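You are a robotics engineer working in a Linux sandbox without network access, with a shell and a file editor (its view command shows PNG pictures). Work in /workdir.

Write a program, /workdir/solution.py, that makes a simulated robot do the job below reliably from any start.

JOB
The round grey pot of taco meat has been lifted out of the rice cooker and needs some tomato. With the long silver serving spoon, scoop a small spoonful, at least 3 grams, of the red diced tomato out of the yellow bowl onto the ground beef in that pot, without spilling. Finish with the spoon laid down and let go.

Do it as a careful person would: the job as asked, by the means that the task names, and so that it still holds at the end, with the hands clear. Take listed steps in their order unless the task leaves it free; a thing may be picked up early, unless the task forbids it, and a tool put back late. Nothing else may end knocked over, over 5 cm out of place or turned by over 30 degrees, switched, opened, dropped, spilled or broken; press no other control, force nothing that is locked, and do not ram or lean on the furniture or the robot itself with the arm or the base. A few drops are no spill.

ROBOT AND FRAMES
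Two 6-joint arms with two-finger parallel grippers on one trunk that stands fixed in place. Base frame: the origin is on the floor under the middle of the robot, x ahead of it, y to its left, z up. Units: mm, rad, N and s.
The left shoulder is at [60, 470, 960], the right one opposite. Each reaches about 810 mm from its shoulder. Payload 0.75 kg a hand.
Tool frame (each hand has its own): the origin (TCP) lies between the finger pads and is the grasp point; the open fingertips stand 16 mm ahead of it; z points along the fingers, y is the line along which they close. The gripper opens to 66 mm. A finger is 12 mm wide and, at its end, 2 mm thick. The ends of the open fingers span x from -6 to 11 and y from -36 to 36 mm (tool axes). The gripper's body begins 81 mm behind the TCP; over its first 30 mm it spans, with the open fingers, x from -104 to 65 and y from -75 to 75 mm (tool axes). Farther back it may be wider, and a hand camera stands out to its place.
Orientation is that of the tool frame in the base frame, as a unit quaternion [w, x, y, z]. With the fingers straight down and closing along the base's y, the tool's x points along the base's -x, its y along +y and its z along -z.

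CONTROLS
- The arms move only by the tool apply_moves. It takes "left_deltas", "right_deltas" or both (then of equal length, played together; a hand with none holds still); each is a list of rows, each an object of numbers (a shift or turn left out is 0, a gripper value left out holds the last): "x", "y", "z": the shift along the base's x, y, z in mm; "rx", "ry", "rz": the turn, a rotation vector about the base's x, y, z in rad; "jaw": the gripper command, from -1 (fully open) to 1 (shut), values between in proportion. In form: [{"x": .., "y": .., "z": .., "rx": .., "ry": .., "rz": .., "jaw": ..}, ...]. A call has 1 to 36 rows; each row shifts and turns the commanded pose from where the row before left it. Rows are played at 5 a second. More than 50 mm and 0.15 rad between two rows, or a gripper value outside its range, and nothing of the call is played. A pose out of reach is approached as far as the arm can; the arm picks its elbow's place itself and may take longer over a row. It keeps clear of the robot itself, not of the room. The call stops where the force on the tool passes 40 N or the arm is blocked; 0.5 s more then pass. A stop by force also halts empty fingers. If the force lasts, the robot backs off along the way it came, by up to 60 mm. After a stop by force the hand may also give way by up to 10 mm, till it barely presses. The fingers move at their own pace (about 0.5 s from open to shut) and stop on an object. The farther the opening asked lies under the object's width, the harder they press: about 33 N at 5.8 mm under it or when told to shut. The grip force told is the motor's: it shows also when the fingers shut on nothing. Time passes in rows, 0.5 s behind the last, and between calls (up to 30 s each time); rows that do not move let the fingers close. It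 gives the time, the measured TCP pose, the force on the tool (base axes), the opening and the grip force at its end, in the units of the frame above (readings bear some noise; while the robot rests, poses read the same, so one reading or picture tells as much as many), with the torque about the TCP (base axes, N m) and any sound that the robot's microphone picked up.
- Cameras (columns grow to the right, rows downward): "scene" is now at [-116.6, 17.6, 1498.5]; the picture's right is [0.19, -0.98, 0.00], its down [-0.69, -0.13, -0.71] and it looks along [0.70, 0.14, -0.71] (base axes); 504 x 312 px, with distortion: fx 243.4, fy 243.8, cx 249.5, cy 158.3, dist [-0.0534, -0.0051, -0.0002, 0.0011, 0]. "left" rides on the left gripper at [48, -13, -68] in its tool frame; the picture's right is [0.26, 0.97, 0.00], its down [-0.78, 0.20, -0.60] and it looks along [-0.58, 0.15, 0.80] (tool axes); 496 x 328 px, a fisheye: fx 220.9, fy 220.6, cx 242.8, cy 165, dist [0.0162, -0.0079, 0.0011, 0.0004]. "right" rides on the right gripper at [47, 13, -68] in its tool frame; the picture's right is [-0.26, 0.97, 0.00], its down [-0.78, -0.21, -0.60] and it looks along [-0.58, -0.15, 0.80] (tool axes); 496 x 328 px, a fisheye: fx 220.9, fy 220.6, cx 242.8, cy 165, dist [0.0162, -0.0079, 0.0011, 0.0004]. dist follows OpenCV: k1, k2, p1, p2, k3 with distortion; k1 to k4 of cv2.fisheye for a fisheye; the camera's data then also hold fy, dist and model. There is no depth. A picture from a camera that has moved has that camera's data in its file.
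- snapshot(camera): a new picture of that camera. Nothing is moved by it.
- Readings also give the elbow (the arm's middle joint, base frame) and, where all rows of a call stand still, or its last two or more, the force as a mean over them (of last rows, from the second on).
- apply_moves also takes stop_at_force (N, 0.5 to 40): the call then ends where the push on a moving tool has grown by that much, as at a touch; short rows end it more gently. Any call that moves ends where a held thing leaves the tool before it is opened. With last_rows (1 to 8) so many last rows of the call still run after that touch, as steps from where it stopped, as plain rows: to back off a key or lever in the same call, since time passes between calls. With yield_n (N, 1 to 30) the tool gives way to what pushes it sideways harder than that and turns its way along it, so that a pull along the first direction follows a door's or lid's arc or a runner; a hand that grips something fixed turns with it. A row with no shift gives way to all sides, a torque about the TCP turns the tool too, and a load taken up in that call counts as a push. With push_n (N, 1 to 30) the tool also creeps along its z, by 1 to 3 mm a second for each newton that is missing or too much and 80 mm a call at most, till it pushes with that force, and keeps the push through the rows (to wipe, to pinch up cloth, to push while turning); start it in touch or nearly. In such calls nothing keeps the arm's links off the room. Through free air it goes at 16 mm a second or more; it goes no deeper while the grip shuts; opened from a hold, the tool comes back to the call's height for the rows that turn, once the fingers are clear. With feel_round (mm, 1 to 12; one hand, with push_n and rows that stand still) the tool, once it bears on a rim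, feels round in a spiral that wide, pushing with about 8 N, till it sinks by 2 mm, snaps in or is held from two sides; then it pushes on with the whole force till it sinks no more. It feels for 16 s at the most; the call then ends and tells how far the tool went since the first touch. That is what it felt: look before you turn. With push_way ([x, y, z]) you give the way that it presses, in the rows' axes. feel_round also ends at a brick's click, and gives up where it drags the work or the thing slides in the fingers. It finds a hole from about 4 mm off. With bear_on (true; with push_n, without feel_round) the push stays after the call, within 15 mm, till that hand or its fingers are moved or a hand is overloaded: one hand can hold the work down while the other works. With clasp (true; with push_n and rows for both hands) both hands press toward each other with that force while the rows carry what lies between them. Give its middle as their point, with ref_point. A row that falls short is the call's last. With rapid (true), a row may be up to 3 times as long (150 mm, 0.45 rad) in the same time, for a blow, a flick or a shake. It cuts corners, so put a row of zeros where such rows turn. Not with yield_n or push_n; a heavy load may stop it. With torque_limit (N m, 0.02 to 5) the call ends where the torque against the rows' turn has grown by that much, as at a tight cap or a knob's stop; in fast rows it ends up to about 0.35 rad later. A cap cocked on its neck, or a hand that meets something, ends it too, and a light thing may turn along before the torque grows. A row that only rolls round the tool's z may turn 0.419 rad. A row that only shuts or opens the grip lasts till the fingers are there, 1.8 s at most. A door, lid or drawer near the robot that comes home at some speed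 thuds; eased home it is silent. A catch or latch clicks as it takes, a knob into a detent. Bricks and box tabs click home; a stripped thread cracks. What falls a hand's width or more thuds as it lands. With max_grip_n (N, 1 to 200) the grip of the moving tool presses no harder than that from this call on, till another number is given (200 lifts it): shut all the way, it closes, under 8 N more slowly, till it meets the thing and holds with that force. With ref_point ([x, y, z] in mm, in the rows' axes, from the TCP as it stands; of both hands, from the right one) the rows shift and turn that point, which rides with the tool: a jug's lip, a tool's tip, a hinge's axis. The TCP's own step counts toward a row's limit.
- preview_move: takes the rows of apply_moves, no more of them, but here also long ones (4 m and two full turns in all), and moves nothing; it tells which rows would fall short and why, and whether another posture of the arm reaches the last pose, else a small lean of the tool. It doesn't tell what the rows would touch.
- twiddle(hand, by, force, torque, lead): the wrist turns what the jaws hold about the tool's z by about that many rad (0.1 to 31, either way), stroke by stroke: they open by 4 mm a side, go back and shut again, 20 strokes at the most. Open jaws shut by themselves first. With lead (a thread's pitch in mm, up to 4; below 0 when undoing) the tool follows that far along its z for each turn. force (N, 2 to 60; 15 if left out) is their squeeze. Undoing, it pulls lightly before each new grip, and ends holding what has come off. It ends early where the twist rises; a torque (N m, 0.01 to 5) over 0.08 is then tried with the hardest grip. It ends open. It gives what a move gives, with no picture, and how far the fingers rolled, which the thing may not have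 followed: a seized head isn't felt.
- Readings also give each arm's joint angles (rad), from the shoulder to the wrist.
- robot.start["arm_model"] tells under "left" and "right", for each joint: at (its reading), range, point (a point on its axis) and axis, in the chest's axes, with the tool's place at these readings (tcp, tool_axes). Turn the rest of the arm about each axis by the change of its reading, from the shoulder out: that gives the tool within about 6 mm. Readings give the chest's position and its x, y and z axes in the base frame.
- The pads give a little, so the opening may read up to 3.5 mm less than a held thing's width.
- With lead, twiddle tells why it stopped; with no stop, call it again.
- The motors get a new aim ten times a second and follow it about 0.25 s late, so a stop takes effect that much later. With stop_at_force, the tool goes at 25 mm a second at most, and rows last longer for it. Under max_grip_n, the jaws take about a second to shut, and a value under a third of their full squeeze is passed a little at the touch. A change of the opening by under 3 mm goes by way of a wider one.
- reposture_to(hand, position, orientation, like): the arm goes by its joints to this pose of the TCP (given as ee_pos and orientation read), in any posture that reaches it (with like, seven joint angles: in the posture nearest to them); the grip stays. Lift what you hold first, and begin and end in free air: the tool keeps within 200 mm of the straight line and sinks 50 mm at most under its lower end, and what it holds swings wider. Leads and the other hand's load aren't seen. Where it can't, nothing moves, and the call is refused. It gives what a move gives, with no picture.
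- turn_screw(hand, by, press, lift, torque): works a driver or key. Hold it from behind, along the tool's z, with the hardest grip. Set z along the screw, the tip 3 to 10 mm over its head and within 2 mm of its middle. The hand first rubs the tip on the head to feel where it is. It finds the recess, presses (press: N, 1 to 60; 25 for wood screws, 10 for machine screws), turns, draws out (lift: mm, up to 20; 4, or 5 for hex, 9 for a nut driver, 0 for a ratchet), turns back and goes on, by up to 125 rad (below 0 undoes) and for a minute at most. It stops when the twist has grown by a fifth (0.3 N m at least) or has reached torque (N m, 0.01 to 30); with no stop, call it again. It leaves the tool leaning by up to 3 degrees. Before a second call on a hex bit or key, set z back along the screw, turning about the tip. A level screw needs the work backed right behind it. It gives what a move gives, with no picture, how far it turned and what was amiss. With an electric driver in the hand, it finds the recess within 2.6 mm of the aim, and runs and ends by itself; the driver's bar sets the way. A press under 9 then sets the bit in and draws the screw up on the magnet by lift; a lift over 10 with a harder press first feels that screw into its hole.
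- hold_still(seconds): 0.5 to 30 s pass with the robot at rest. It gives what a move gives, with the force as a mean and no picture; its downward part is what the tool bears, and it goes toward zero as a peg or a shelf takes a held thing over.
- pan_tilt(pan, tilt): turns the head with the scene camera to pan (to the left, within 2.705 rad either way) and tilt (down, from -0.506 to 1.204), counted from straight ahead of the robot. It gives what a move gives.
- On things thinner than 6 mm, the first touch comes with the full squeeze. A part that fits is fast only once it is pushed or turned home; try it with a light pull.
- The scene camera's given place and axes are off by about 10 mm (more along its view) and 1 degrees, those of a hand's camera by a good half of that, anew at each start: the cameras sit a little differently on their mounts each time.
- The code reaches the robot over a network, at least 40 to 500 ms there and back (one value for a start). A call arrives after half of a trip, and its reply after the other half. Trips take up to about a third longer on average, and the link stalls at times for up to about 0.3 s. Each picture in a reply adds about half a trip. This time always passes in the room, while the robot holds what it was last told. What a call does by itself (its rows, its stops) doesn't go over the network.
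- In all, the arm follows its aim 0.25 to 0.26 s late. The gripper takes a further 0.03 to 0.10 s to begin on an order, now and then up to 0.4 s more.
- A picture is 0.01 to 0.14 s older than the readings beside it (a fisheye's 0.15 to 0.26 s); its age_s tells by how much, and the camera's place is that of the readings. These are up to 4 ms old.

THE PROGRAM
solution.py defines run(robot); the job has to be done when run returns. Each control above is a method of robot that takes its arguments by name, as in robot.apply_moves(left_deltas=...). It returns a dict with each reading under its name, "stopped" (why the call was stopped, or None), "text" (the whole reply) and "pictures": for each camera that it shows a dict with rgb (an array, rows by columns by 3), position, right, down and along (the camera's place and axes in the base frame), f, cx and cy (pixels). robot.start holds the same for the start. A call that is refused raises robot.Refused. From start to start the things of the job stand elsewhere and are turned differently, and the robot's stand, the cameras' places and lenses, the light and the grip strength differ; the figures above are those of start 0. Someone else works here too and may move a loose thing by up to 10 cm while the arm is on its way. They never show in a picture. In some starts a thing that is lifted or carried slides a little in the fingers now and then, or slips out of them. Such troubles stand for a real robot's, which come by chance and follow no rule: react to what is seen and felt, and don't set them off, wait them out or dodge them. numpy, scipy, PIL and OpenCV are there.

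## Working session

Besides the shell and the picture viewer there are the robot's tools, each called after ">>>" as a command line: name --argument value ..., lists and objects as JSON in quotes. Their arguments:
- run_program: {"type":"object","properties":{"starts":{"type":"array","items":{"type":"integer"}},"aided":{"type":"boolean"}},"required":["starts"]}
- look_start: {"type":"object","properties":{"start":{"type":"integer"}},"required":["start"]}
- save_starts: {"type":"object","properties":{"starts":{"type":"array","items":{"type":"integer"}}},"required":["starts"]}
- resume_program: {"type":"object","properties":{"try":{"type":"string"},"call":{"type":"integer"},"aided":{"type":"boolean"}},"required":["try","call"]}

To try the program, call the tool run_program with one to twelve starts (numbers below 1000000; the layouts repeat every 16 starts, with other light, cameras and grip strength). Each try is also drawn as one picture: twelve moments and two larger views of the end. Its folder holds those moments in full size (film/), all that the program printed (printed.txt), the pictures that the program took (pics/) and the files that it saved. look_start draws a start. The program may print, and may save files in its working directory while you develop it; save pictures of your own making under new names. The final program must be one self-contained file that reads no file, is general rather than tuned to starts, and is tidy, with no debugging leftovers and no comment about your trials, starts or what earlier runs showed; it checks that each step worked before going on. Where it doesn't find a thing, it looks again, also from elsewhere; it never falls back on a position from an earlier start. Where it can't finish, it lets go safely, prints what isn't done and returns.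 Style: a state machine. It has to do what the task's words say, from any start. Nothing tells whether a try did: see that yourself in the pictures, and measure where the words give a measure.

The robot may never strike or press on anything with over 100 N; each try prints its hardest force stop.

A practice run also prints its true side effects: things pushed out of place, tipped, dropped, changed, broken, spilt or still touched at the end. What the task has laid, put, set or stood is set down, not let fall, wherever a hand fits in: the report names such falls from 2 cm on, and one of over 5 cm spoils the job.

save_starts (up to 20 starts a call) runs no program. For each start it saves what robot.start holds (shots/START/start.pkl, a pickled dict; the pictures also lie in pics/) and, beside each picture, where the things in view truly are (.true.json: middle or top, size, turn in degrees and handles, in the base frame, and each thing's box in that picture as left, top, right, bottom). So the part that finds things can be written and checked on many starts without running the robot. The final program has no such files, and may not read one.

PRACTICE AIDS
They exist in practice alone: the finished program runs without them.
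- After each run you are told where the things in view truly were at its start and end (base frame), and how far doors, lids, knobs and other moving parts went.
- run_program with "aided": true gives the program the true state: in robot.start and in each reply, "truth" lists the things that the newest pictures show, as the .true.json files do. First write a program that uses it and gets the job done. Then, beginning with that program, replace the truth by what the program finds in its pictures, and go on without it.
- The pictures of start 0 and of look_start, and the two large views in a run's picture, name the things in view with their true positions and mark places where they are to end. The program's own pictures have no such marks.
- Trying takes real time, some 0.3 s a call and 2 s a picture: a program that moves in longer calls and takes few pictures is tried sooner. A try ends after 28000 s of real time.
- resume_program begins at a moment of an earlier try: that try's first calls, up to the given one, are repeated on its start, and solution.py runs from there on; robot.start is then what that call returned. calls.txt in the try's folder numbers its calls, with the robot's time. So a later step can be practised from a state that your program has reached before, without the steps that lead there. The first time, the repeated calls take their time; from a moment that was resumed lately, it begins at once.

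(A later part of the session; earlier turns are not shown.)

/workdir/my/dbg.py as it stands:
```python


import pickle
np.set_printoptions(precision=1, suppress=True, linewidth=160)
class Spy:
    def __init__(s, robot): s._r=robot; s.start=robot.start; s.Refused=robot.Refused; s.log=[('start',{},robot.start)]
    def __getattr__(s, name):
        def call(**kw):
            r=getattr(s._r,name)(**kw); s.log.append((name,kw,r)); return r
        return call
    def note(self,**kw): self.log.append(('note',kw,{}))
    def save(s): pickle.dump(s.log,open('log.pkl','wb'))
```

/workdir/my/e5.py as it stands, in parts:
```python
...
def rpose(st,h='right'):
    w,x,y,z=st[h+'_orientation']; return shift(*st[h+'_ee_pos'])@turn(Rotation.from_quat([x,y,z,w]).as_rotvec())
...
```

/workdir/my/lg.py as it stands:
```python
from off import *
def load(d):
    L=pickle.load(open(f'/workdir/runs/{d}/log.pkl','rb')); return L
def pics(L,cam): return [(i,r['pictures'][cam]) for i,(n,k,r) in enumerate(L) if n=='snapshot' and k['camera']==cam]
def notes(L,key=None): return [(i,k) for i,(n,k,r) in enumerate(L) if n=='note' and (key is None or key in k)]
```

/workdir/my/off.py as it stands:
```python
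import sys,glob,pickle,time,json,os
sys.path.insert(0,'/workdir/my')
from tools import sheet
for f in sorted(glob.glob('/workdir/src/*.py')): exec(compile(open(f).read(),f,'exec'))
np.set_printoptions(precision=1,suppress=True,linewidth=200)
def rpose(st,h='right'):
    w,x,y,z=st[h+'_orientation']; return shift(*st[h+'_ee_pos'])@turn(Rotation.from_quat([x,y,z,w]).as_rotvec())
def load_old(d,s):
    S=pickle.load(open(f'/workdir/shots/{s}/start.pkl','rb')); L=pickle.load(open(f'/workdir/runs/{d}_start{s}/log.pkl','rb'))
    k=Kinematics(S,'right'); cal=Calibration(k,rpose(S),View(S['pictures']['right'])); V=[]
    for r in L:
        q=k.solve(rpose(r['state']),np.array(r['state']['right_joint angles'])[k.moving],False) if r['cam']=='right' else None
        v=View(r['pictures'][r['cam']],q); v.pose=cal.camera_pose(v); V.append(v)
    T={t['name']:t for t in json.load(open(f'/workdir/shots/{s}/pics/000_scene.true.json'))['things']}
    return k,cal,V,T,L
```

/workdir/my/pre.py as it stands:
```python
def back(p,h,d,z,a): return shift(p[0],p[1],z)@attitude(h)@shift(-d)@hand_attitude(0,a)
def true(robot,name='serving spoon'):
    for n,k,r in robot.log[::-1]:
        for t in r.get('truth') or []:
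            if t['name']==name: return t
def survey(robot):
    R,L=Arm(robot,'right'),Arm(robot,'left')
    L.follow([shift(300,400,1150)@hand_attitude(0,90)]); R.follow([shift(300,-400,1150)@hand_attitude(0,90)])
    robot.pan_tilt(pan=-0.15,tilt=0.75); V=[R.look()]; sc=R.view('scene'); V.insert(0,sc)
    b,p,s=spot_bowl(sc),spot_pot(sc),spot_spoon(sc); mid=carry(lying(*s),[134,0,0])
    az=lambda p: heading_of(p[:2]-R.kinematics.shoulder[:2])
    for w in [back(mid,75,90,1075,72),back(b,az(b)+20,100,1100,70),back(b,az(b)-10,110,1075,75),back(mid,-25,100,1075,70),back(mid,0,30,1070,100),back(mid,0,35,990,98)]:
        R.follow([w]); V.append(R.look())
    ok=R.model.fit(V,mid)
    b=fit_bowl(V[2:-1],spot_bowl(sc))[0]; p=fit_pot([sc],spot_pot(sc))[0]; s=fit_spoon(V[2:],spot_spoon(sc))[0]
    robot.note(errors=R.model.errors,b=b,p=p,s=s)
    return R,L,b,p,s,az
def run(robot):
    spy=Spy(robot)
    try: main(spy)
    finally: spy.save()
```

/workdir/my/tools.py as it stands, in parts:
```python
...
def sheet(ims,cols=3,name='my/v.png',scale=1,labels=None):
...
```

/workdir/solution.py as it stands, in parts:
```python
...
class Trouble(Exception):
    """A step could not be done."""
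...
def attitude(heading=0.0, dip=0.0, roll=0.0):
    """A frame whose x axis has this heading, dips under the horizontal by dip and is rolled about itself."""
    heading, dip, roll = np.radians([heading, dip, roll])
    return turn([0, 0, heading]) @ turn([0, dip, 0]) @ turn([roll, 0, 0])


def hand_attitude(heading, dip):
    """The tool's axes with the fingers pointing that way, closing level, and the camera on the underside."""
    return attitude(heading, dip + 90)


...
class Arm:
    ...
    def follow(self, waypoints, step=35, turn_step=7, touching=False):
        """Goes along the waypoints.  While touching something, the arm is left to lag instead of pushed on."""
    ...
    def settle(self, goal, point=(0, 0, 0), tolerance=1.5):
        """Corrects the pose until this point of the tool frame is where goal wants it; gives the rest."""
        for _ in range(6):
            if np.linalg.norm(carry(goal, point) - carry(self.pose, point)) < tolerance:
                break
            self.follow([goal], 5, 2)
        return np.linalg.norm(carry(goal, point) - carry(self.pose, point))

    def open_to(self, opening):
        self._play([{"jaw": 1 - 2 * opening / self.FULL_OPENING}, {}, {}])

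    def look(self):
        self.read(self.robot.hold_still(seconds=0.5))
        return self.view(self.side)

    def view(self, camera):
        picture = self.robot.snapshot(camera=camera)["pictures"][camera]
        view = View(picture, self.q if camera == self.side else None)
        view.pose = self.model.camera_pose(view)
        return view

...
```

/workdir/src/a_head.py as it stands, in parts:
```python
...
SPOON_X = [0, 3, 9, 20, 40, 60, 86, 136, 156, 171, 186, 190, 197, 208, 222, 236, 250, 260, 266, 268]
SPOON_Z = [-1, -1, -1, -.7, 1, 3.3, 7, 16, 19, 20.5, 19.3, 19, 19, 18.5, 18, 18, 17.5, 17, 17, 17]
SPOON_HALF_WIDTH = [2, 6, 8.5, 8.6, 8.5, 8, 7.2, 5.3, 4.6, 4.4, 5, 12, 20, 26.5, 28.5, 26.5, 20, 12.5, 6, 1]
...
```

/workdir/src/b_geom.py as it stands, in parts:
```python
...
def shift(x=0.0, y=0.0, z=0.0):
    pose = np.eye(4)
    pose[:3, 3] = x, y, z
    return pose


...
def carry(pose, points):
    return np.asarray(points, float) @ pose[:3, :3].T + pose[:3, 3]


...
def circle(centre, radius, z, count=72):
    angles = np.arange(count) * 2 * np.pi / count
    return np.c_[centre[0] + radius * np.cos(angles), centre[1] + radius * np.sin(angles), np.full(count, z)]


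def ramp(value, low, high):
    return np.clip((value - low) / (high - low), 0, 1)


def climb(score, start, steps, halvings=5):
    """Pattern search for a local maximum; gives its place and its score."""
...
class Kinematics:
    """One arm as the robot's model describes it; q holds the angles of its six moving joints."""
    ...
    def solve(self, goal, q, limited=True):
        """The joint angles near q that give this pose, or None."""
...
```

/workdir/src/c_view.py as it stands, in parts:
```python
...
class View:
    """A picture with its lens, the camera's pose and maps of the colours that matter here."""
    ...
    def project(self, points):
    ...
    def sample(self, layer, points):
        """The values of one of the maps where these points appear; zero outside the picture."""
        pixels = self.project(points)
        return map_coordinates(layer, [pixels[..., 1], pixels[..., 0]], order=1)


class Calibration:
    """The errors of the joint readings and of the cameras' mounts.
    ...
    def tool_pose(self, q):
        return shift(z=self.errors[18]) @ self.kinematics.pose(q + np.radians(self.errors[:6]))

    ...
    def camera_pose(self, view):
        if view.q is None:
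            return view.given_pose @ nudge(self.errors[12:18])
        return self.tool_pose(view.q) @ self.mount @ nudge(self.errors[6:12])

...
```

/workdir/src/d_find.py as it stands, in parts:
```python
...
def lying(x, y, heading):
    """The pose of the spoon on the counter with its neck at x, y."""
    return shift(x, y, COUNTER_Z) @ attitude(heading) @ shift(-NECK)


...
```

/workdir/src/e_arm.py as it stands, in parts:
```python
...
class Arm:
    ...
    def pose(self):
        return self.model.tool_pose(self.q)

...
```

>>> run_program --starts '[3,6,8,10]' --aided true

```text
start 3: the program crashed; ended at 84 s after 60 calls; force stops 0; side effects: none; picture: runs/015_start3/film.png
truly, at the start (base frame, mm): serving spoon middle [340.0, -143.0, 910.0], turned 0.0 degrees; tomato bowl middle [520.0, -180.0, 926.0], turned -90.0 degrees; inner pot middle [506.0, 5.0, 962.0], turned 175.0 degrees; cooking spoon middle [655.0, -365.0, 915.0], turned 68.0 degrees; lid release button middle [685.0, 30.0, 1028.0], slid to -0.0 (shut 0.0, open 4.0); black air fryer plug middle [540.0, -638.0, 1062.0], turned 180.0 degrees; linen drawer middle [446.0, -16.0, 742.0], slid to 0.0 (shut 0.0, open 340.0); packet drawer middle [446.0, -439.0, 742.0], slid to 0.0 (shut 0.0, open 340.0)
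truly, at the end (base frame, mm): serving spoon middle [293.0, -128.0, 905.0], turned 4.0 degrees; tomato bowl middle [520.0, -180.0, 926.0], turned -90.0 degrees; inner pot middle [506.0, 5.0, 962.0], turned 175.0 degrees; linen drawer middle [446.0, -16.0, 742.0], slid to 0.0 (shut 0.0, open 340.0); small bowl middle [570.0, 445.0, 920.0], turned -90.0 degrees; lid release button middle [685.0, 30.0, 1028.0], slid to -0.0 (shut 0.0, open 4.0); packet drawer middle [446.0, -439.0, 742.0], slid to 0.0 (shut 0.0, open 340.0); taco shell middle [602.0, 573.0, 932.0], turned 4.0 degrees; cooking spoon middle [655.0, -365.0, 915.0], turned 68.0 degrees; utensil drawer middle [446.0, 406.0, 742.0], slid to 0.0 (shut 0.0, open 340.0)
truly, parts that move: lid release button slides from 0 (shut) to 4 (open) mm: -0 at the start, -0 to -0 on the way, -0 at the end; linen drawer slides from 0 (shut) to 340 (open) mm: 0 at the start, 0 to 0 on the way, 0 at the end; packet drawer slides from 0 (shut) to 340 (open) mm: 0 at the start, 0 to 0 on the way, 0 at the end; utensil drawer slides from 0 (shut) to 340 (open) mm: 0 at the start, 0 to 0 on the way, 0 at the end; warm button slides from 0 (shut) to 2 (open) mm: -0 at the start, -0 to -0 on the way, -0 at the end; cook button slides from 0 (shut) to 2 (open) mm: -0 at the start, -0 to -0 on the way, -0 at the end
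(130, 22, 40) [130.4  -0.2  21.3] [(2, 26, 8.8), (3, 25, 8.8), (3, 24, 8.8)]
Traceback (most recent call last):
  File "solution.py", line 533, in run
    try: main(spy)
         ~~~~^^^^^
  File "solution.py", line 548, in main
    R.follow([shift(-25,0,130)@g,shift(-25,0,60)@g],36)
    ~~~~~~~~^^^^^^^^^^^^^^^^^^^^^^^^^^^^^^^^^^^^^^^^^^^
  File "solution.py", line 473, in follow
    self._play(rows[first:first + 36])
    ~~~~~~~~~~^^^^^^^^^^^^^^^^^^^^^^^^
  File "solution.py", line 501, in _play
    raise Trouble(f"the {self.side} arm stopped: {reply['stopped'] or 'out of reach'}")
<run_path>.Trouble: the right arm stopped: stopped in row 1 (right hand): the held thing left the tool; the commanded pose is now the measured one

start 6: the program ran to its end; ended at 174 s after 144 calls; force stops 0; side effects: none; picture: runs/015_start6/film.png
truly, at the start (base frame, mm): serving spoon middle [390.0, -193.0, 910.0], turned 0.0 degrees; tomato bowl middle [570.0, -230.0, 926.0], turned -90.0 degrees; inner pot middle [550.0, -30.0, 962.0], turned 172.0 degrees; cooking spoon middle [705.0, -415.0, 915.0], turned 68.0 degrees; black air fryer plug middle [590.0, -688.0, 1062.0], turned 180.0 degrees; packet drawer middle [496.0, -489.0, 742.0], slid to 0.0 (shut 0.0, open 340.0)
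truly, at the end (base frame, mm): serving spoon middle [384.0, -178.0, 910.0], turned 0.0 degrees; tomato bowl middle [570.0, -230.0, 926.0], turned -90.0 degrees; inner pot middle [550.0, -30.0, 962.0], turned 172.0 degrees; linen drawer middle [496.0, -66.0, 742.0], slid to 0.0 (shut 0.0, open 340.0); lid release button middle [735.0, -20.0, 1028.0], slid to -0.0 (shut 0.0, open 4.0); packet drawer middle [496.0, -489.0, 742.0], slid to 0.0 (shut 0.0, open 340.0); small bowl middle [620.0, 395.0, 920.0], turned -90.0 degrees; cooking spoon middle [705.0, -415.0, 915.0], turned 68.0 degrees; taco shell middle [652.0, 523.0, 932.0], turned 4.0 degrees
truly, parts that move: packet drawer slides from 0 (shut) to 340 (open) mm: 0 at the start, 0 to 0 on the way, 0 at the end; linen drawer slides from 0 (shut) to 340 (open) mm: 0 at the start, 0 to 0 on the way, 0 at the end; lid release button slides from 0 (shut) to 4 (open) mm: -0 at the start, -0 to -0 on the way, -0 at the end; cook button slides from 0 (shut) to 2 (open) mm: -0 at the start, -0 to -0 on the way, -0 at the end; warm button slides from 0 (shut) to 2 (open) mm: -0 at the start, -0 to -0 on the way, -0 at the end
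(130, 22, 40) [129.4   0.7  21.7] [(1, 24, 9.0), (12, 76, 9.0), (18, 104, 8.7)]
(122, 21, 40) [122.1   0.6  20.3] [(1, 24, 9.6), (1, 22, 9.6), (1, 25, 9.6)]
(130, 22, 40) [129.1  -0.1  20.9] [(4, 28, 9.0), (5, 28, 9.0), (6, 46, 8.7)]
(134, 23, 40) [134.   -0.3  22.5] [(2, 26, 8.4), (2, 26, 8.4), (4, 37, 8.4)]
(150, 22, 40) [149.9  -2.   20.5] [(5, 27, 5.8), (23, 126, 6.1), (29, 150, 6.4)]
(130, 24, 40) [130.1  -0.7  23.5] [(1, 26, 9.0), (1, 25, 9.0), (4, 37, 8.7)]

start 8: the program crashed; ended at 121 s after 92 calls; force stops 0; side effects: none; picture: runs/015_start8/film.png
truly, at the start (base frame, mm): serving spoon middle [340.0, -143.0, 910.0], turned 0.0 degrees; tomato bowl middle [520.0, -180.0, 926.0], turned -90.0 degrees; inner pot middle [507.0, 12.0, 962.0], turned 179.0 degrees; lid release button middle [685.0, 30.0, 1028.0], slid to -0.0 (shut 0.0, open 4.0); linen drawer middle [446.0, -16.0, 742.0], slid to 0.0 (shut 0.0, open 340.0)
truly, at the end (base frame, mm): serving spoon middle [276.0, -131.0, 903.0], turned 15.0 degrees; tomato bowl middle [520.0, -180.0, 926.0], turned -90.0 degrees; inner pot middle [507.0, 12.0, 962.0], turned 179.0 degrees; linen drawer middle [446.0, -16.0, 742.0], slid to 0.0 (shut 0.0, open 340.0); small bowl middle [570.0, 445.0, 920.0], turned -90.0 degrees; lid release button middle [685.0, 30.0, 1028.0], slid to -0.0 (shut 0.0, open 4.0); packet drawer middle [446.0, -439.0, 742.0], slid to 0.0 (shut 0.0, open 340.0); taco shell middle [602.0, 573.0, 932.0], turned 4.0 degrees; cooking spoon middle [655.0, -365.0, 915.0], turned 68.0 degrees; utensil drawer middle [446.0, 406.0, 742.0], slid to 0.0 (shut 0.0, open 340.0)
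truly, parts that move: lid release button slides from 0 (shut) to 4 (open) mm: -0 at the start, -0 to -0 on the way, -0 at the end; linen drawer slides from 0 (shut) to 340 (open) mm: 0 at the start, 0 to 0 on the way, 0 at the end; utensil drawer slides from 0 (shut) to 340 (open) mm: 0 at the start, 0 to 0 on the way, 0 at the end; packet drawer slides from 0 (shut) to 340 (open) mm: 0 at the start, 0 to 0 on the way, 0 at the end; cook button slides from 0 (shut) to 2 (open) mm: -0 at the start, -0 to -0 on the way, -0 at the end; warm button slides from 0 (shut) to 2 (open) mm: -0 at the start, -0 to -0 on the way, -0 at the end
(130, 22, 40) [129.9   0.4  21.9] [(1, 24, 9.0), (2, 31, 8.7), (2, 31, 8.7)]
(122, 21, 40) [120.6  -0.1  18.3] [(2, 26, 9.4)] stopped in row 10 (right hand): the held thing left 
(130, 22, 40) [129.8  -0.8  22.3] [(2, 33, 9.2), (3, 29, 8.7), (5, 44, 8.7)]
Traceback (most recent call last):
  File "solution.py", line 533, in run
    try: main(spy)
         ~~~~^^^^^
  File "solution.py", line 548, in main
    R.follow([shift(-25,0,130)@g,shift(-25,0,60)@g],36)
    ~~~~~~~~^^^^^^^^^^^^^^^^^^^^^^^^^^^^^^^^^^^^^^^^^^^
  File "solution.py", line 473, in follow
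    self._play(rows[first:first + 36])
    ~~~~~~~~~~^^^^^^^^^^^^^^^^^^^^^^^^
  File "solution.py", line 501, in _play
    raise Trouble(f"the {self.side} arm stopped: {reply['stopped'] or 'out of reach'}")
<run_path>.Trouble: the right arm stopped: stopped in row 1 (right hand): the held thing left the tool; the commanded pose is now the measured one

start 10: the program ran to its end; ended at 176 s after 147 calls; force stops 0; side effects: none; picture: runs/015_start10/film.png
truly, at the start (base frame, mm): serving spoon middle [390.0, -143.0, 910.0], turned 0.0 degrees; tomato bowl middle [570.0, -180.0, 926.0], turned -90.0 degrees; inner pot middle [564.0, 47.0, 962.0], turned 180.0 degrees
truly, at the end (base frame, mm): serving spoon middle [385.0, -128.0, 910.0], turned 1.0 degrees; tomato bowl middle [570.0, -180.0, 926.0], turned -90.0 degrees; inner pot middle [564.0, 47.0, 962.0], turned 180.0 degrees; linen drawer middle [496.0, -16.0, 742.0], slid to 0.0 (shut 0.0, open 340.0); lid release button middle [735.0, 30.0, 1028.0], slid to -0.0 (shut 0.0, open 4.0); packet drawer middle [496.0, -439.0, 742.0], slid to 0.0 (shut 0.0, open 340.0); small bowl middle [620.0, 445.0, 920.0], turned -90.0 degrees; cooking spoon middle [705.0, -365.0, 915.0], turned 68.0 degrees; rice cooker middle [830.0, -36.0, 982.0], turned -124.0 degrees
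truly, parts that move: packet drawer slides from 0 (shut) to 340 (open) mm: 0 at the start, 0 to 0 on the way, 0 at the end; linen drawer slides from 0 (shut) to 340 (open) mm: 0 at the start, 0 to 0 on the way, 0 at the end; lid release button slides from 0 (shut) to 4 (open) mm: -0 at the start, -0 to -0 on the way, -0 at the end; rice cooker lid turns from 0 (shut) to 91 (open) degrees: 91 at the start, 91 to 91 on the way, 91 at the end; cook button slides from 0 (shut) to 2 (open) mm: -0 at the start, -0 to -0 on the way, -0 at the end; warm button slides from 0 (shut) to 2 (open) mm: -0 at the start, -0 to -0 on the way, -0 at the end
(130, 22, 40) [130.    0.1  20.7] [(1, 24, 8.4), (1, 27, 8.4), (1, 24, 8.4)]
(122, 21, 40) [121.5   0.3  20.9] [(1, 25, 9.4), (1, 25, 9.4), (1, 26, 9.4)]
(130, 22, 40) [129.8   0.9  26.6] [(5, 27, 8.4), (5, 29, 8.4), (5, 28, 8.4)]
(134, 23, 40) [134.    0.7  22.2] [(4, 28, 8.0), (3, 27, 8.0), (4, 26, 8.0)]
(150, 22, 40) [150.6  -0.3  21.9] [(2, 26, 7.7), (1, 22, 7.7), (1, 24, 7.7)]
(130, 24, 40) [129.9  -0.2  24.9] [(1, 25, 8.8), (1, 25, 8.8), (1, 24, 8.8)]
```

```bash
cd /workdir/my && cat >> lg.py <<'E'
def rig(L):
    S=L[0][2]; k=Kinematics(S,'right')
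    def qof(r): return k.solve(rpose(r),np.array(r['right_joint angles'])[k.moving],False)
    cal=Calibration(k,k.pose(qof(S)),View(S['pictures']['right'])); n=notes(L,'errors')[0][1]; cal.errors=n['errors']
    return cal,qof,n
def tr(r,name='serving spoon'):
    for t in r.get('truth') or []:
        if t['name']==name: return t
E
python -c "
from lg import *
for d in ['015_start6','015_start8','015_start3']:
    L=load(d); cal,qof,n=rig(L); t=tr(L[0][2]); D=lying(*n['s'])@np.linalg.inv(shift(*t['centre'][:2],900)@shift(-134)); print(d)
    for i,(nm,k,r) in enumerate(L):
        t=tr(r)
        if nm=='apply_moves' and t and r['right_opening']<15 and len(k['right_deltas'])>=3:
            P=cal.tool_pose(qof(r)); c=carry(D,t['centre'])-P[:3,3]; dh=np.array(t['centre'])-t['handles'][0]
            print(i,r['time_s'],len(k['right_deltas']),'z',round(P[2,3]-921),'rel',c,'tilt',t['tilt'],'dz',dh[2]-1,r['right_opening'],r['right_grip_force'])
"
```

```text
015_start6
33 39.5 3 z 0 rel [  4.9   0.  -10.9] tilt 1 dz 0.0 9.0 33.7
34 41.9 9 z 62 rel [  4.5   0.4 -19. ] tilt 12 dz -8.0 9.0 33.1
37 45.0 5 z 59 rel [  3.3  -0.1 -19.3] tilt 17 dz -12.0 9.0 32.9
38 46.8 6 z 64 rel [  2.1   0.  -18.9] tilt 18 dz -12.0 8.7 33.2
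39 48.6 6 z 15 rel [  3.2   0.5 -20.3] tilt 3 dz -3.0 8.7 33.0
40 49.8 3 z 9 rel [  3.7   0.3 -20.1] tilt 1 dz 0.0 8.7 32.7
41 51.0 3 z 9 rel [  2.9  -0.1 -20. ] tilt 1 dz 0.0 8.7 32.4
52 62.4 3 z -1 rel [ 11.9   0.  -10.2] tilt 1 dz 0.0 9.6 33.4
53 64.8 9 z 59 rel [ 11.5  -0.5 -11.2] tilt 1 dz -1.0 9.6 32.9
56 67.7 5 z 59 rel [ 12.8  -0.2 -11. ] tilt 1 dz 0.0 9.6 32.6
57 69.5 6 z 59 rel [ 12.7  -0.6 -10.9] tilt 1 dz -1.0 9.6 32.8
58 71.3 6 z 15 rel [ 12.3  -0.4 -10.3] tilt 1 dz 0.0 9.6 33.2
59 72.5 3 z 3 rel [ 12.   -0.5 -11.1] tilt 1 dz -1.0 9.6 33.1
75 87.9 3 z 0 rel [  5.1   0.6 -11.3] tilt 4 dz 0.0 9.0 33.0
76 90.4 9 z 67 rel [  5.3   0.8 -11.3] tilt 5 dz 0.0 9.0 33.4
79 93.2 5 z 60 rel [  5.   -0.  -11.3] tilt 4 dz 0.0 9.0 33.1
80 95.0 6 z 60 rel [  2.   -0.  -12.1] tilt 6 dz -4.0 8.7 33.4
81 97.0 6 z 16 rel [  2.1   0.5 -11.6] tilt 6 dz -3.0 8.7 33.1
82 98.2 3 z 6 rel [  2.7  -0.1 -12.5] tilt 5 dz -3.0 8.7 32.4
93 110.0 3 z 1 rel [  0.1   0.3 -12.3] tilt 2 dz 0.0 8.4 32.8
94 112.4 9 z 61 rel [ -1.3   0.3 -12.5] tilt 2 dz 0.0 8.4 33.2
97 115.3 5 z 64 rel [ -1.8  -0.1 -12.6] tilt 5 dz -2.0 8.4 32.4
98 117.1 6 z 59 rel [ -2.7   0.7 -12.3] tilt 4 dz -2.0 8.4 33.6
99 119.1 6 z 15 rel [ -6.    0.5 -13. ] tilt 8 dz -6.0 8.1 33.1
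100 120.3 3 z 9 rel [ -6.1   0.2 -13.1] tilt 6 dz -3.0 8.1 32.7
101 121.5 3 z 3 rel [ -5.4   0.6 -13.5] tilt 4 dz 0.0 8.1 32.2
117 137.1 3 z -1 rel [-15.2   1.   -9.5] tilt 5 dz -1.0 5.8 33.4
118 139.5 9 z 63 rel [-16.7  -0.9  -0. ] tilt 23 dz -15.0 6.1 33.2
121 142.5 5 z 58 rel [-15.5  -1.1   3.3] tilt 29 dz -18.0 6.4 32.6
122 144.3 6 z 60 rel [-15.5  -1.    3. ] tilt 29 dz -19.0 6.4 32.5
123 146.1 6 z 23 rel [-15.6  -0.6  -1.1] tilt 18 dz -12.0 6.4 32.9
124 147.7 5 z 21 rel [-16.4  -0.4  -2. ] tilt 17 dz -12.0 6.4 32.6
125 149.7 7 z 20 rel [-16.2  -0.4  -1.6] tilt 17 dz -11.0 6.4 33.4
135 160.2 3 z 2 rel [  3.8   0.  -13.3] tilt 1 dz 0.0 9.0 33.0
136 162.6 9 z 63 rel [  3.6  -0.2 -14. ] tilt 1 dz 0.0 9.0 33.0
139 165.5 5 z 64 rel [  1.9   0.3 -14.3] tilt 4 dz -3.0 8.7 32.8
140 167.3 6 z 64 rel [  2.4  -0.2 -13.9] tilt 4 dz -2.0 8.7 33.0
141 169.3 6 z 13 rel [  3.   -0.3 -13.6] tilt 3 dz -2.0 8.7 32.8
143 171.5 3 z 4 rel [  3.1  -0.2 -13.5] tilt 3 dz -1.0 8.7 32.8
015_start8
32 43.5 3 z 0 rel [  4.2   0.1 -11.1] tilt 1 dz 0.0 9.0 32.4
33 46.2 10 z 60 rel [  2.9   0.  -11.6] tilt 2 dz -2.0 8.7 32.6
36 49.5 5 z 62 rel [  3.    0.2 -11. ] tilt 2 dz -1.0 8.7 33.0
37 51.5 6 z 61 rel [  2.6  -0.  -11.7] tilt 2 dz -2.0 8.7 32.9
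38 53.5 6 z 14 rel [  2.8   0.  -10.7] tilt 2 dz -1.0 8.7 33.1
39 54.8 3 z 6 rel [  2.    0.2 -10.9] tilt 2 dz -1.0 8.7 32.9
55 72.6 3 z -2 rel [12.1  0.1 -8.6] tilt 2 dz 0.0 9.4 32.6
56 75.8 10 z 62 rel [  7.1   1.9 -76.3] tilt 3 dz 1.0 0.0 25.8
66 86.2 3 z 1 rel [  3.8   0.3 -15.1] tilt 2 dz 1.0 9.2 32.8
67 89.0 10 z 61 rel [ -0.8   0.  -16.6] tilt 3 dz -1.0 8.7 32.7
70 92.3 5 z 63 rel [ -2.    0.2 -16.8] tilt 5 dz -3.0 8.7 32.8
71 94.2 6 z 61 rel [ -1.9   0.  -16.9] tilt 5 dz -3.0 8.7 32.9
72 96.5 8 z 14 rel [ -2.   -0.1 -17. ] tilt 5 dz -4.0 8.7 32.8
73 98.0 3 z 6 rel [ -1.9   0.8 -17.4] tilt 2 dz -1.0 8.7 33.3
89 115.9 3 z 0 rel [ -0.6   0.8 -10.9] tilt 8 dz 0.0 8.3 33.3
90 118.4 9 z 66 rel [-27.1  -5.1 -82.5] tilt 5 dz 3.0 0.0 25.5
93 120.8 5 z 73 rel [-30.6  -5.6 -90.7] tilt 7 dz 3.0 0.0 26.0
015_start3
35 49.3 3 z 0 rel [  3.6  -0.3 -11.1] tilt 2 dz 0.0 8.8 30.2
36 51.9 9 z 63 rel [  3.6  -0.3 -11.2] tilt 3 dz -1.0 8.8 30.2
39 55.6 5 z 59 rel [  3.8  -0.1 -10.4] tilt 3 dz 0.0 8.8 30.4
40 57.6 6 z 59 rel [  3.4  -0.6 -11.1] tilt 3 dz -1.0 8.8 29.9
41 59.4 5 z 16 rel [  3.4   0.4 -10.9] tilt 3 dz 0.0 8.8 29.8
42 60.8 3 z 4 rel [  3.4  -0.1 -11.1] tilt 3 dz -1.0 8.8 30.3
57 78.7 3 z 0 rel [ 12.8  -0.1 -10.8] tilt 1 dz 0.0 9.9 29.9
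58 81.4 9 z 64 rel [ -2.   -3.5 -80. ] tilt 4 dz 1.0 0.0 23.2
61 84.1 5 z 67 rel [ -2.1  -3.3 -82.8] tilt 4 dz 1.0 0.0 23.4
```

```bash
cd /workdir
cat > my/e9.py <<'E'
def main(robot):
    R,L,b,p,s,az=survey(robot)
    def tp():
        t=true(robot); return shift(*t['centre'][:2],900)@attitude(t['yaw'])@shift(-134)
    D=lying(*s)@np.linalg.inv(tp()); home=lying(s[0]-3,s[1]+15,s[2])
    def tl():
        t=true(robot); c=carry(D,t['centre'])-R.pose[:3,3]; return f"{c[0]:.0f},{c[2]:.0f},{t['tilt']}"
    todo=[(132,20,40),(162,20,40)]; n=0
    while todo and n<7:
        sx,z,dip=todo[0]; n+=1
        grip=shift(sx,0,z)@hand_attitude(0,dip); R.view('scene'); g=D@tp()@grip
        R.open_to(30); R.follow([shift(z=45)@g]); R.follow([shift(z=14)@g],10,3); R.settle(shift(z=14)@g,tolerance=2.5); R.follow([shift(z=6)@g],4); R.follow([g],3); e=R.settle(g,tolerance=1)
        R.view('scene'); g=R.pose; R.open_to(0); out=[tl()]; h=home@grip
        try:
            R.follow([shift(-4,8,10)@g,shift(-4,10,70)@g],8); out.append(tl())
            if R.opening<3: raise Trouble('lost')
            for k in range(14):
                R.follow([shift(-10,-40,90)@h,shift(-10,0,70)@h],8); R.look(); out.append(tl())
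                if R.opening<3: raise Trouble('lost')
        except Trouble as e:
            print(sx,' '.join(out),'LOST')
            if len(out)>3: todo.pop(0)
            continue
        print(sx,' '.join(out)); todo.pop(0)
        R.follow([shift(z=15)@h],10); R.follow([shift(z=8)@h],4); R.open_to(30); R.follow([shift(z=40)@h],15)
E
cat src/*.py my/dbg.py my/pre.py my/e9.py > solution.py
```

```text
(no output)
```

>>> run_program --starts '[3,6,8,11]' --aided true

```text
start 3: the program ran to its end; ended at 221 s after 141 calls; force stops 0; side effects: none; picture: runs/016_start3/film.png
truly, at the start (base frame, mm): serving spoon middle [340.0, -143.0, 910.0], turned 0.0 degrees; tomato bowl middle [520.0, -180.0, 926.0], turned -90.0 degrees; inner pot middle [506.0, 5.0, 962.0], turned 175.0 degrees; cooking spoon middle [655.0, -365.0, 915.0], turned 68.0 degrees; lid release button middle [685.0, 30.0, 1028.0], slid to -0.0 (shut 0.0, open 4.0); black air fryer plug middle [540.0, -638.0, 1062.0], turned 180.0 degrees; linen drawer middle [446.0, -16.0, 742.0], slid to 0.0 (shut 0.0, open 340.0); packet drawer middle [446.0, -439.0, 742.0], slid to 0.0 (shut 0.0, open 340.0)
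truly, at the end (base frame, mm): serving spoon middle [337.0, -127.0, 910.0], turned 0.0 degrees; tomato bowl middle [520.0, -180.0, 926.0], turned -90.0 degrees; inner pot middle [506.0, 5.0, 962.0], turned 175.0 degrees; linen drawer middle [446.0, -16.0, 742.0], slid to 0.0 (shut 0.0, open 340.0); lid release button middle [685.0, 30.0, 1028.0], slid to -0.0 (shut 0.0, open 4.0); small bowl middle [570.0, 445.0, 920.0], turned -90.0 degrees; cooking spoon middle [655.0, -365.0, 915.0], turned 68.0 degrees; packet drawer middle [446.0, -439.0, 742.0], slid to 0.0 (shut 0.0, open 340.0); rice cooker middle [780.0, -36.0, 982.0], turned -125.0 degrees; taco shell middle [602.0, 573.0, 932.0], turned 4.0 degrees; utensil drawer middle [446.0, 406.0, 742.0], slid to 0.0 (shut 0.0, open 340.0)
truly, parts that move: lid release button slides from 0 (shut) to 4 (open) mm: -0 at the start, -0 to -0 on the way, -0 at the end; linen drawer slides from 0 (shut) to 340 (open) mm: 0 at the start, 0 to 0 on the way, 0 at the end; packet drawer slides from 0 (shut) to 340 (open) mm: 0 at the start, 0 to 0 on the way, 0 at the end; utensil drawer slides from 0 (shut) to 340 (open) mm: 0 at the start, 0 to 0 on the way, 0 at the end; warm button slides from 0 (shut) to 2 (open) mm: -0 at the start, -0 to -0 on the way, -0 at the end; cook button slides from 0 (shut) to 2 (open) mm: -0 at the start, -0 to -0 on the way, -0 at the end
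132 3,-8,1 3,-8,1 3,-8,1 2,-7,1 3,-7,0 3,-8,1 3,-8,1 3,-7,1 3,-8,1 3,-7,0 3,-8,1 3,-7,0 3,-7,1 3,-7,1 2,-8,1 3,-8,1
162 -27,-8,4 -28,-8,5 -27,-8,4 -27,-8,4 -27,-8,5 -27,-8,4 -27,-8,5 -27,-7,4 -27,-8,5 -28,-7,4 -27,-7,5 -27,-7,5 -27,-8,4 -28,-8,5 -27,-8,5 -27,-7,5

start 6: the program ran to its end; ended at 195 s after 146 calls; force stops 0; side effects: none; picture: runs/016_start6/film.png
truly, at the start (base frame, mm): serving spoon middle [390.0, -193.0, 910.0], turned 0.0 degrees; tomato bowl middle [570.0, -230.0, 926.0], turned -90.0 degrees; inner pot middle [550.0, -30.0, 962.0], turned 172.0 degrees; cooking spoon middle [705.0, -415.0, 915.0], turned 68.0 degrees; black air fryer plug middle [590.0, -688.0, 1062.0], turned 180.0 degrees; packet drawer middle [496.0, -489.0, 742.0], slid to 0.0 (shut 0.0, open 340.0)
truly, at the end (base frame, mm): serving spoon middle [387.0, -180.0, 910.0], turned 0.0 degrees; tomato bowl middle [570.0, -230.0, 926.0], turned -90.0 degrees; inner pot middle [550.0, -30.0, 962.0], turned 172.0 degrees; linen drawer middle [496.0, -66.0, 742.0], slid to 0.0 (shut 0.0, open 340.0); cook button middle [760.0, -171.0, 963.0], slid to -0.0 (shut 0.0, open 2.0); lid release button middle [735.0, -20.0, 1028.0], slid to -0.0 (shut 0.0, open 4.0); cooking spoon middle [705.0, -415.0, 915.0], turned 68.0 degrees; packet drawer middle [496.0, -489.0, 742.0], slid to 0.0 (shut 0.0, open 340.0); small bowl middle [620.0, 395.0, 920.0], turned -90.0 degrees; rice cooker middle [830.0, -86.0, 982.0], turned -125.0 degrees; taco shell middle [652.0, 523.0, 932.0], turned 4.0 degrees
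truly, parts that move: packet drawer slides from 0 (shut) to 340 (open) mm: 0 at the start, 0 to 0 on the way, 0 at the end; linen drawer slides from 0 (shut) to 340 (open) mm: 0 at the start, 0 to 0 on the way, 0 at the end; lid release button slides from 0 (shut) to 4 (open) mm: -0 at the start, -0 to -0 on the way, -0 at the end; cook button slides from 0 (shut) to 2 (open) mm: -0 at the start, -0 to -0 on the way, -0 at the end; warm button slides from 0 (shut) to 2 (open) mm: -0 at the start, -0 to -0 on the way, -0 at the end
132 4,-8,3 3,-8,4 4,-7,3 4,-8,4 4,-8,4 3,-7,3 3,-8,4 3,-8,3 3,-8,4 4,-8,4 3,-7,3 3,-8,3 3,-8,4 3,-7,3 3,-8,3 3,-8,4
162 -28,-9,5 -27,-9,5 -27,-9,5 -28,-8,5 -28,-8,6 -28,-9,4 -28,-9,4 -28,-8,4 -28,-9,4 -28,-8,4 -28,-8,5 -28,-8,4 -28,-8,5 -28,-8,5 -28,-7,6 -28,-7,5

start 8: the program ran to its end; ended at 204 s after 135 calls; force stops 0; side effects: none; picture: runs/016_start8/film.png
truly, at the start (base frame, mm): serving spoon middle [340.0, -143.0, 910.0], turned 0.0 degrees; tomato bowl middle [520.0, -180.0, 926.0], turned -90.0 degrees; inner pot middle [507.0, 12.0, 962.0], turned 179.0 degrees; lid release button middle [685.0, 30.0, 1028.0], slid to -0.0 (shut 0.0, open 4.0); linen drawer middle [446.0, -16.0, 742.0], slid to 0.0 (shut 0.0, open 340.0)
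truly, at the end (base frame, mm): serving spoon middle [345.0, -127.0, 910.0], turned 0.0 degrees; tomato bowl middle [520.0, -180.0, 926.0], turned -90.0 degrees; inner pot middle [507.0, 12.0, 962.0], turned 179.0 degrees; linen drawer middle [446.0, -16.0, 742.0], slid to 0.0 (shut 0.0, open 340.0); lid release button middle [685.0, 30.0, 1028.0], slid to -0.0 (shut 0.0, open 4.0); small bowl middle [570.0, 445.0, 920.0], turned -90.0 degrees; packet drawer middle [446.0, -439.0, 742.0], slid to 0.0 (shut 0.0, open 340.0); cooking spoon middle [655.0, -365.0, 915.0], turned 68.0 degrees; rice cooker middle [780.0, -36.0, 982.0], turned -124.0 degrees; taco shell middle [602.0, 573.0, 932.0], turned 4.0 degrees; utensil drawer middle [446.0, 406.0, 742.0], slid to 0.0 (shut 0.0, open 340.0)
truly, parts that move: lid release button slides from 0 (shut) to 4 (open) mm: -0 at the start, -0 to -0 on the way, -0 at the end; linen drawer slides from 0 (shut) to 340 (open) mm: 0 at the start, 0 to 0 on the way, 0 at the end; utensil drawer slides from 0 (shut) to 340 (open) mm: 0 at the start, 0 to 0 on the way, 0 at the end; packet drawer slides from 0 (shut) to 340 (open) mm: 0 at the start, 0 to 0 on the way, 0 at the end; cook button slides from 0 (shut) to 2 (open) mm: -0 at the start, -0 to -0 on the way, -0 at the end; warm button slides from 0 (shut) to 2 (open) mm: -0 at the start, -0 to -0 on the way, -0 at the end
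132 3,-10,0 2,-9,0 2,-9,0 2,-9,0 2,-9,0 2,-9,0 -1,-9,4 -1,-10,4 -0,-10,4 -1,-10,4 -1,-10,4 -0,-9,4 -1,-9,4 -1,-10,5 -3,-10,8 -6,-9,11
162 -28,-11,2 -28,-10,1 -28,-11,2 -28,-11,1 -28,-10,2 -25,-11,2 -24,-10,2 -24,-11,2 -21,-10,2 -21,-10,3 -19,-10,3 -19,-9,4 -19,-10,4 -19,-10,4 -19,-10,4 -19,-9,4

start 11: the program ran to its end; ended at 207 s after 141 calls; force stops 0; side effects: none; picture: runs/016_start11/film.png
truly, at the start (base frame, mm): serving spoon middle [440.0, -193.0, 910.0], turned 0.0 degrees; tomato bowl middle [620.0, -230.0, 926.0], turned -90.0 degrees; inner pot middle [602.0, 6.0, 962.0], turned -84.0 degrees; small bowl middle [670.0, 395.0, 920.0], turned -90.0 degrees; taco shell middle [702.0, 523.0, 932.0], turned 4.0 degrees; taco shell middle [702.0, 595.0, 932.0], turned 1.0 degrees; taco platter middle [702.0, 595.0, 907.0], turned -89.0 degrees; taco shell middle [702.0, 667.0, 932.0], turned -2.0 degrees; utensil drawer middle [546.0, 356.0, 742.0], slid to 0.0 (shut 0.0, open 340.0)
truly, at the end (base frame, mm): serving spoon middle [438.0, -179.0, 910.0], turned 0.0 degrees; tomato bowl middle [620.0, -230.0, 926.0], turned -90.0 degrees; inner pot middle [602.0, 6.0, 962.0], turned -84.0 degrees; linen drawer middle [546.0, -66.0, 742.0], slid to 0.0 (shut 0.0, open 340.0); cook button middle [810.0, -171.0, 963.0], slid to -0.0 (shut 0.0, open 2.0); lid release button middle [785.0, -20.0, 1028.0], slid to -0.0 (shut 0.0, open 4.0); packet drawer middle [546.0, -489.0, 742.0], slid to 0.0 (shut 0.0, open 340.0); cooking spoon middle [755.0, -415.0, 915.0], turned 68.0 degrees; rice cooker middle [880.0, -86.0, 982.0], turned -124.0 degrees; small bowl middle [670.0, 395.0, 920.0], turned -90.0 degrees
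truly, parts that move: utensil drawer slides from 0 (shut) to 340 (open) mm: 0 at the start, 0 to 0 on the way, 0 at the end; cook button slides from 0 (shut) to 2 (open) mm: -0 at the start, -0 to -0 on the way, -0 at the end; packet drawer slides from 0 (shut) to 340 (open) mm: 0 at the start, 0 to 0 on the way, 0 at the end; linen drawer slides from 0 (shut) to 340 (open) mm: 0 at the start, 0 to 0 on the way, 0 at the end; warm button slides from 0 (shut) to 2 (open) mm: -0 at the start, -0 to -0 on the way, -0 at the end; lid release button slides from 0 (shut) to 4 (open) mm: -0 at the start, -0 to -0 on the way, -0 at the end; rice cooker lid turns from 0 (shut) to 91 (open) degrees: 91 at the start, 91 to 91 on the way, 91 at the end
132 4,-10,1 4,-10,0 5,-10,1 4,-10,1 4,-10,0 4,-9,1 4,-9,0 5,-10,0 4,-9,0 5,-10,0 4,-10,0 5,-9,0 5,-10,0 4,-10,0 5,-9,0 5,-10,1
162 -27,-9,6 -27,-10,5 -26,-10,6 -26,-10,6 -26,-9,6 -27,-9,6 -27,-9,7 -27,-9,7 -27,-9,7 -27,-9,8 -27,-9,8 -27,-9,8 -26,-8,9 -26,-9,8 -26,-9,9 -26,-9,9
```

```bash
cd /workdir
cd my && cat > t6.py <<'E'
from lg import *
def handle_edges(gap):
    s=np.arange(36,112,2.0); w=np.interp(s,SPOON_X,SPOON_HALF_WIDTH); z=PchipInterpolator(SPOON_X,SPOON_Z)(s)
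    g=gap*np.interp(s,[60,112],[0.4,1.0])
    return np.vstack([np.c_[s,w+g,z-1],np.c_[s,-w-g,z+1]])
def fit_handle(view,tool,grip):
    ins,out=handle_edges(-1),handle_edges(1); piv=np.array([grip[0,3]+5,0,16])
    def pose(v): return tool@np.linalg.inv(grip)@shift(*piv)@shift(0,v[1],0)@attitude(v[2],v[0],0)@shift(*-piv)
    def score(v):
        P=pose(v); a,b=carry(P,ins),carry(P,out); one=view.sample(ones,a)*view.sample(ones,b)
        return np.sum(one*(view.sample(m,a)-view.sample(m,b)))/max(one.sum(),20)-0.002*(v[1]**2+v[2]**2)
    m=np.maximum(view.not_counter,ramp(view.light,3.7,3.4)); ones=np.ones_like(m)
    best=max([(p,y,0) for p in np.arange(-24,13,1.5) for y in (-2,-1,0,1,2)],key=score)
    v,sc=climb(score,best,[1,.5,.5]); return v,sc,pose(v)
if __name__=='__main__':
  I=[]
  for d in sys.argv[1:]:
    L=load(d); cal,qof,n=rig(L); t=tr(L[0][2]); D=lying(*n['s'])@np.linalg.inv(shift(*t['centre'][:2],900)@shift(-134)); print(d); prev=None
    for i,(nm,k,r) in enumerate(L):
        if 'right_opening' in r:
            last=r; t=tr(r)
            if r['right_opening']>20 and t: grip=np.linalg.inv(D@shift(*t['centre'][:2],900)@attitude(t['yaw'])@shift(-134))@cal.tool_pose(qof(r)); grip=shift(grip[0,3],0,grip[2,3])@hand_attitude(0,np.degrees(np.arctan2(-grip[2,2],grip[0,2]))); prev=None
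        if nm=='snapshot' and k['camera']=='right' and 4<last['right_opening']<15 and 116<grip[0,3]<140:
            t=tr(r); key=t['foot_top_z'][1]-t['foot_top_z'][0]
            if prev is not None and abs(key-prev)<6: continue
            prev=key; v=View(r['pictures']['right'],qof(last)); v.pose=cal.camera_pose(v); T=cal.tool_pose(v.q)
            f,sc,P=fit_handle(v,T,grip); box=carry(P,[[x,0,z] for x in (0,268) for z in (-1,20)])[:,2]
            print(i,round(grip[0,3]),f,round(sc,2),'pitch',round(-np.degrees(np.arcsin(P[2,0])),1),'h',round(np.ptp(box)),'true',t['tilt'],key,'dz',t['centre'][2]-t['handles'][0][2]-1,last['right_opening'])
            im=r['pictures']['right']['rgb'].copy()
            for u in v.project(carry(P,handle_edges(0))): cv2.circle(im,tuple(int(round(x)) for x in u),1,(255,0,255),-1)
            I.append(im[:200,:360])
  sheet(I[:30],5)
E
python t6.py 014_start1 015_start6 016_start8 015_start10 009_start0
```

```text
014_start1
36 122 [ 0.7 -0.  -0.6] 0.85 pitch 1.1 h 26 true 5 27.0 dz -1.0 9.4
53 127 [-0.4 -0.1 -0.2] 0.87 pitch 0.4 h 23 true 4 25.0 dz 0.0 9.2
78 129 [-0.4 -0.1  0.1] 0.86 pitch -0.6 h 24 true 2 27.0 dz 0.0 8.8
96 134 [0.5 0.  0.2] 0.91 pitch 0.8 h 25 true 3 26.0 dz 0.0 8.5
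113 138 [0.  0.2 0.2] 0.95 pitch -0.0 h 21 true 4 28.0 dz 0.0 8.1
201 127 [-0.5 -0.1 -0.1] 0.89 pitch -0.4 h 23 true 1 25.0 dz 0.0 9.4
224 129 [-0.9  0.   0.1] 0.95 pitch -0.8 h 25 true 0 24.0 dz 0.0 9.4
015_start6
36 129 [4.9 1.8 0. ] 0.48 pitch 5.1 h 45 true 12 77.0 dz -7.0 9.0
55 122 [ 0.   0.4 -0.4] 0.8 pitch 0.6 h 24 true 0 22.0 dz 0.0 9.6
78 129 [-0.8  0.5  0.2] 0.75 pitch -0.9 h 25 true 5 29.0 dz 0.0 9.0
96 134 [-0.8  0.2 -0.5] 0.84 pitch -0.5 h 23 true 2 26.0 dz 0.0 8.4
138 130 [-0.4  0.2  0. ] 0.84 pitch -0.3 h 22 true 1 25.0 dz 0.0 9.0
016_start8
37 131 [ 1.3 -0.1 -0.5] 0.71 pitch 1.1 h 26 true 0 24.0 dz 0.0 8.5
49 131 [4.2 0.4 0. ] 0.71 pitch 4.2 h 41 true 4 39.0 dz -2.0 8.5
73 131 [ 7.5  0.  -0.3] 0.52 pitch 7.4 h 56 true 8 58.0 dz -5.0 8.3
76 131 [10.1 -1.2 -0.1] 0.39 pitch 10.1 h 67 true 11 73.0 dz -7.0 8.1
015_start10
41 130 [ 0.  1. -0.] 0.81 pitch -0.6 h 24 true 1 26.0 dz 0.0 8.4
58 121 [-0.6  1.  -0.3] 0.81 pitch -0.3 h 22 true 1 24.0 dz 0.0 9.4
81 130 [-1.8  0.9  0.3] 0.9 pitch -2.2 h 31 true 5 28.0 dz 0.0 8.4
104 134 [-0.1  0.9  0. ] 0.83 pitch -0.6 h 24 true 3 28.0 dz 0.0 8.0
141 130 [-0.2  0.5 -0.3] 0.89 pitch -0.2 h 22 true 1 25.0 dz -1.0 8.8
009_start0
36 118 [ 0.2 -0.6 -0.5] 0.56 pitch 0.2 h 22 true 1 24.0 dz 0.0 9.6
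45 118 [1.7 0.  0.3] 0.65 pitch 26.9 h 140 true 28 146.0 dz -18.0 9.6
94 118 [-3.9 -0.9 -0.1] 0.43 pitch -9.9 h 67 true 9 64.0 dz 5.0 9.6
101 118 [-1.5  0.8 -0.2] 0.18 pitch -2.9 h 34 true 4 41.0 dz 2.0 9.6
106 118 [-4.1 -1.   0.1] 0.29 pitch 24.5 h 117 true 111 161.0 dz -16.0 9.6
112 118 [-0.5 -0.3 -0.1] 0.63 pitch 13.0 h 81 true 14 87.0 dz -9.0 9.6
```

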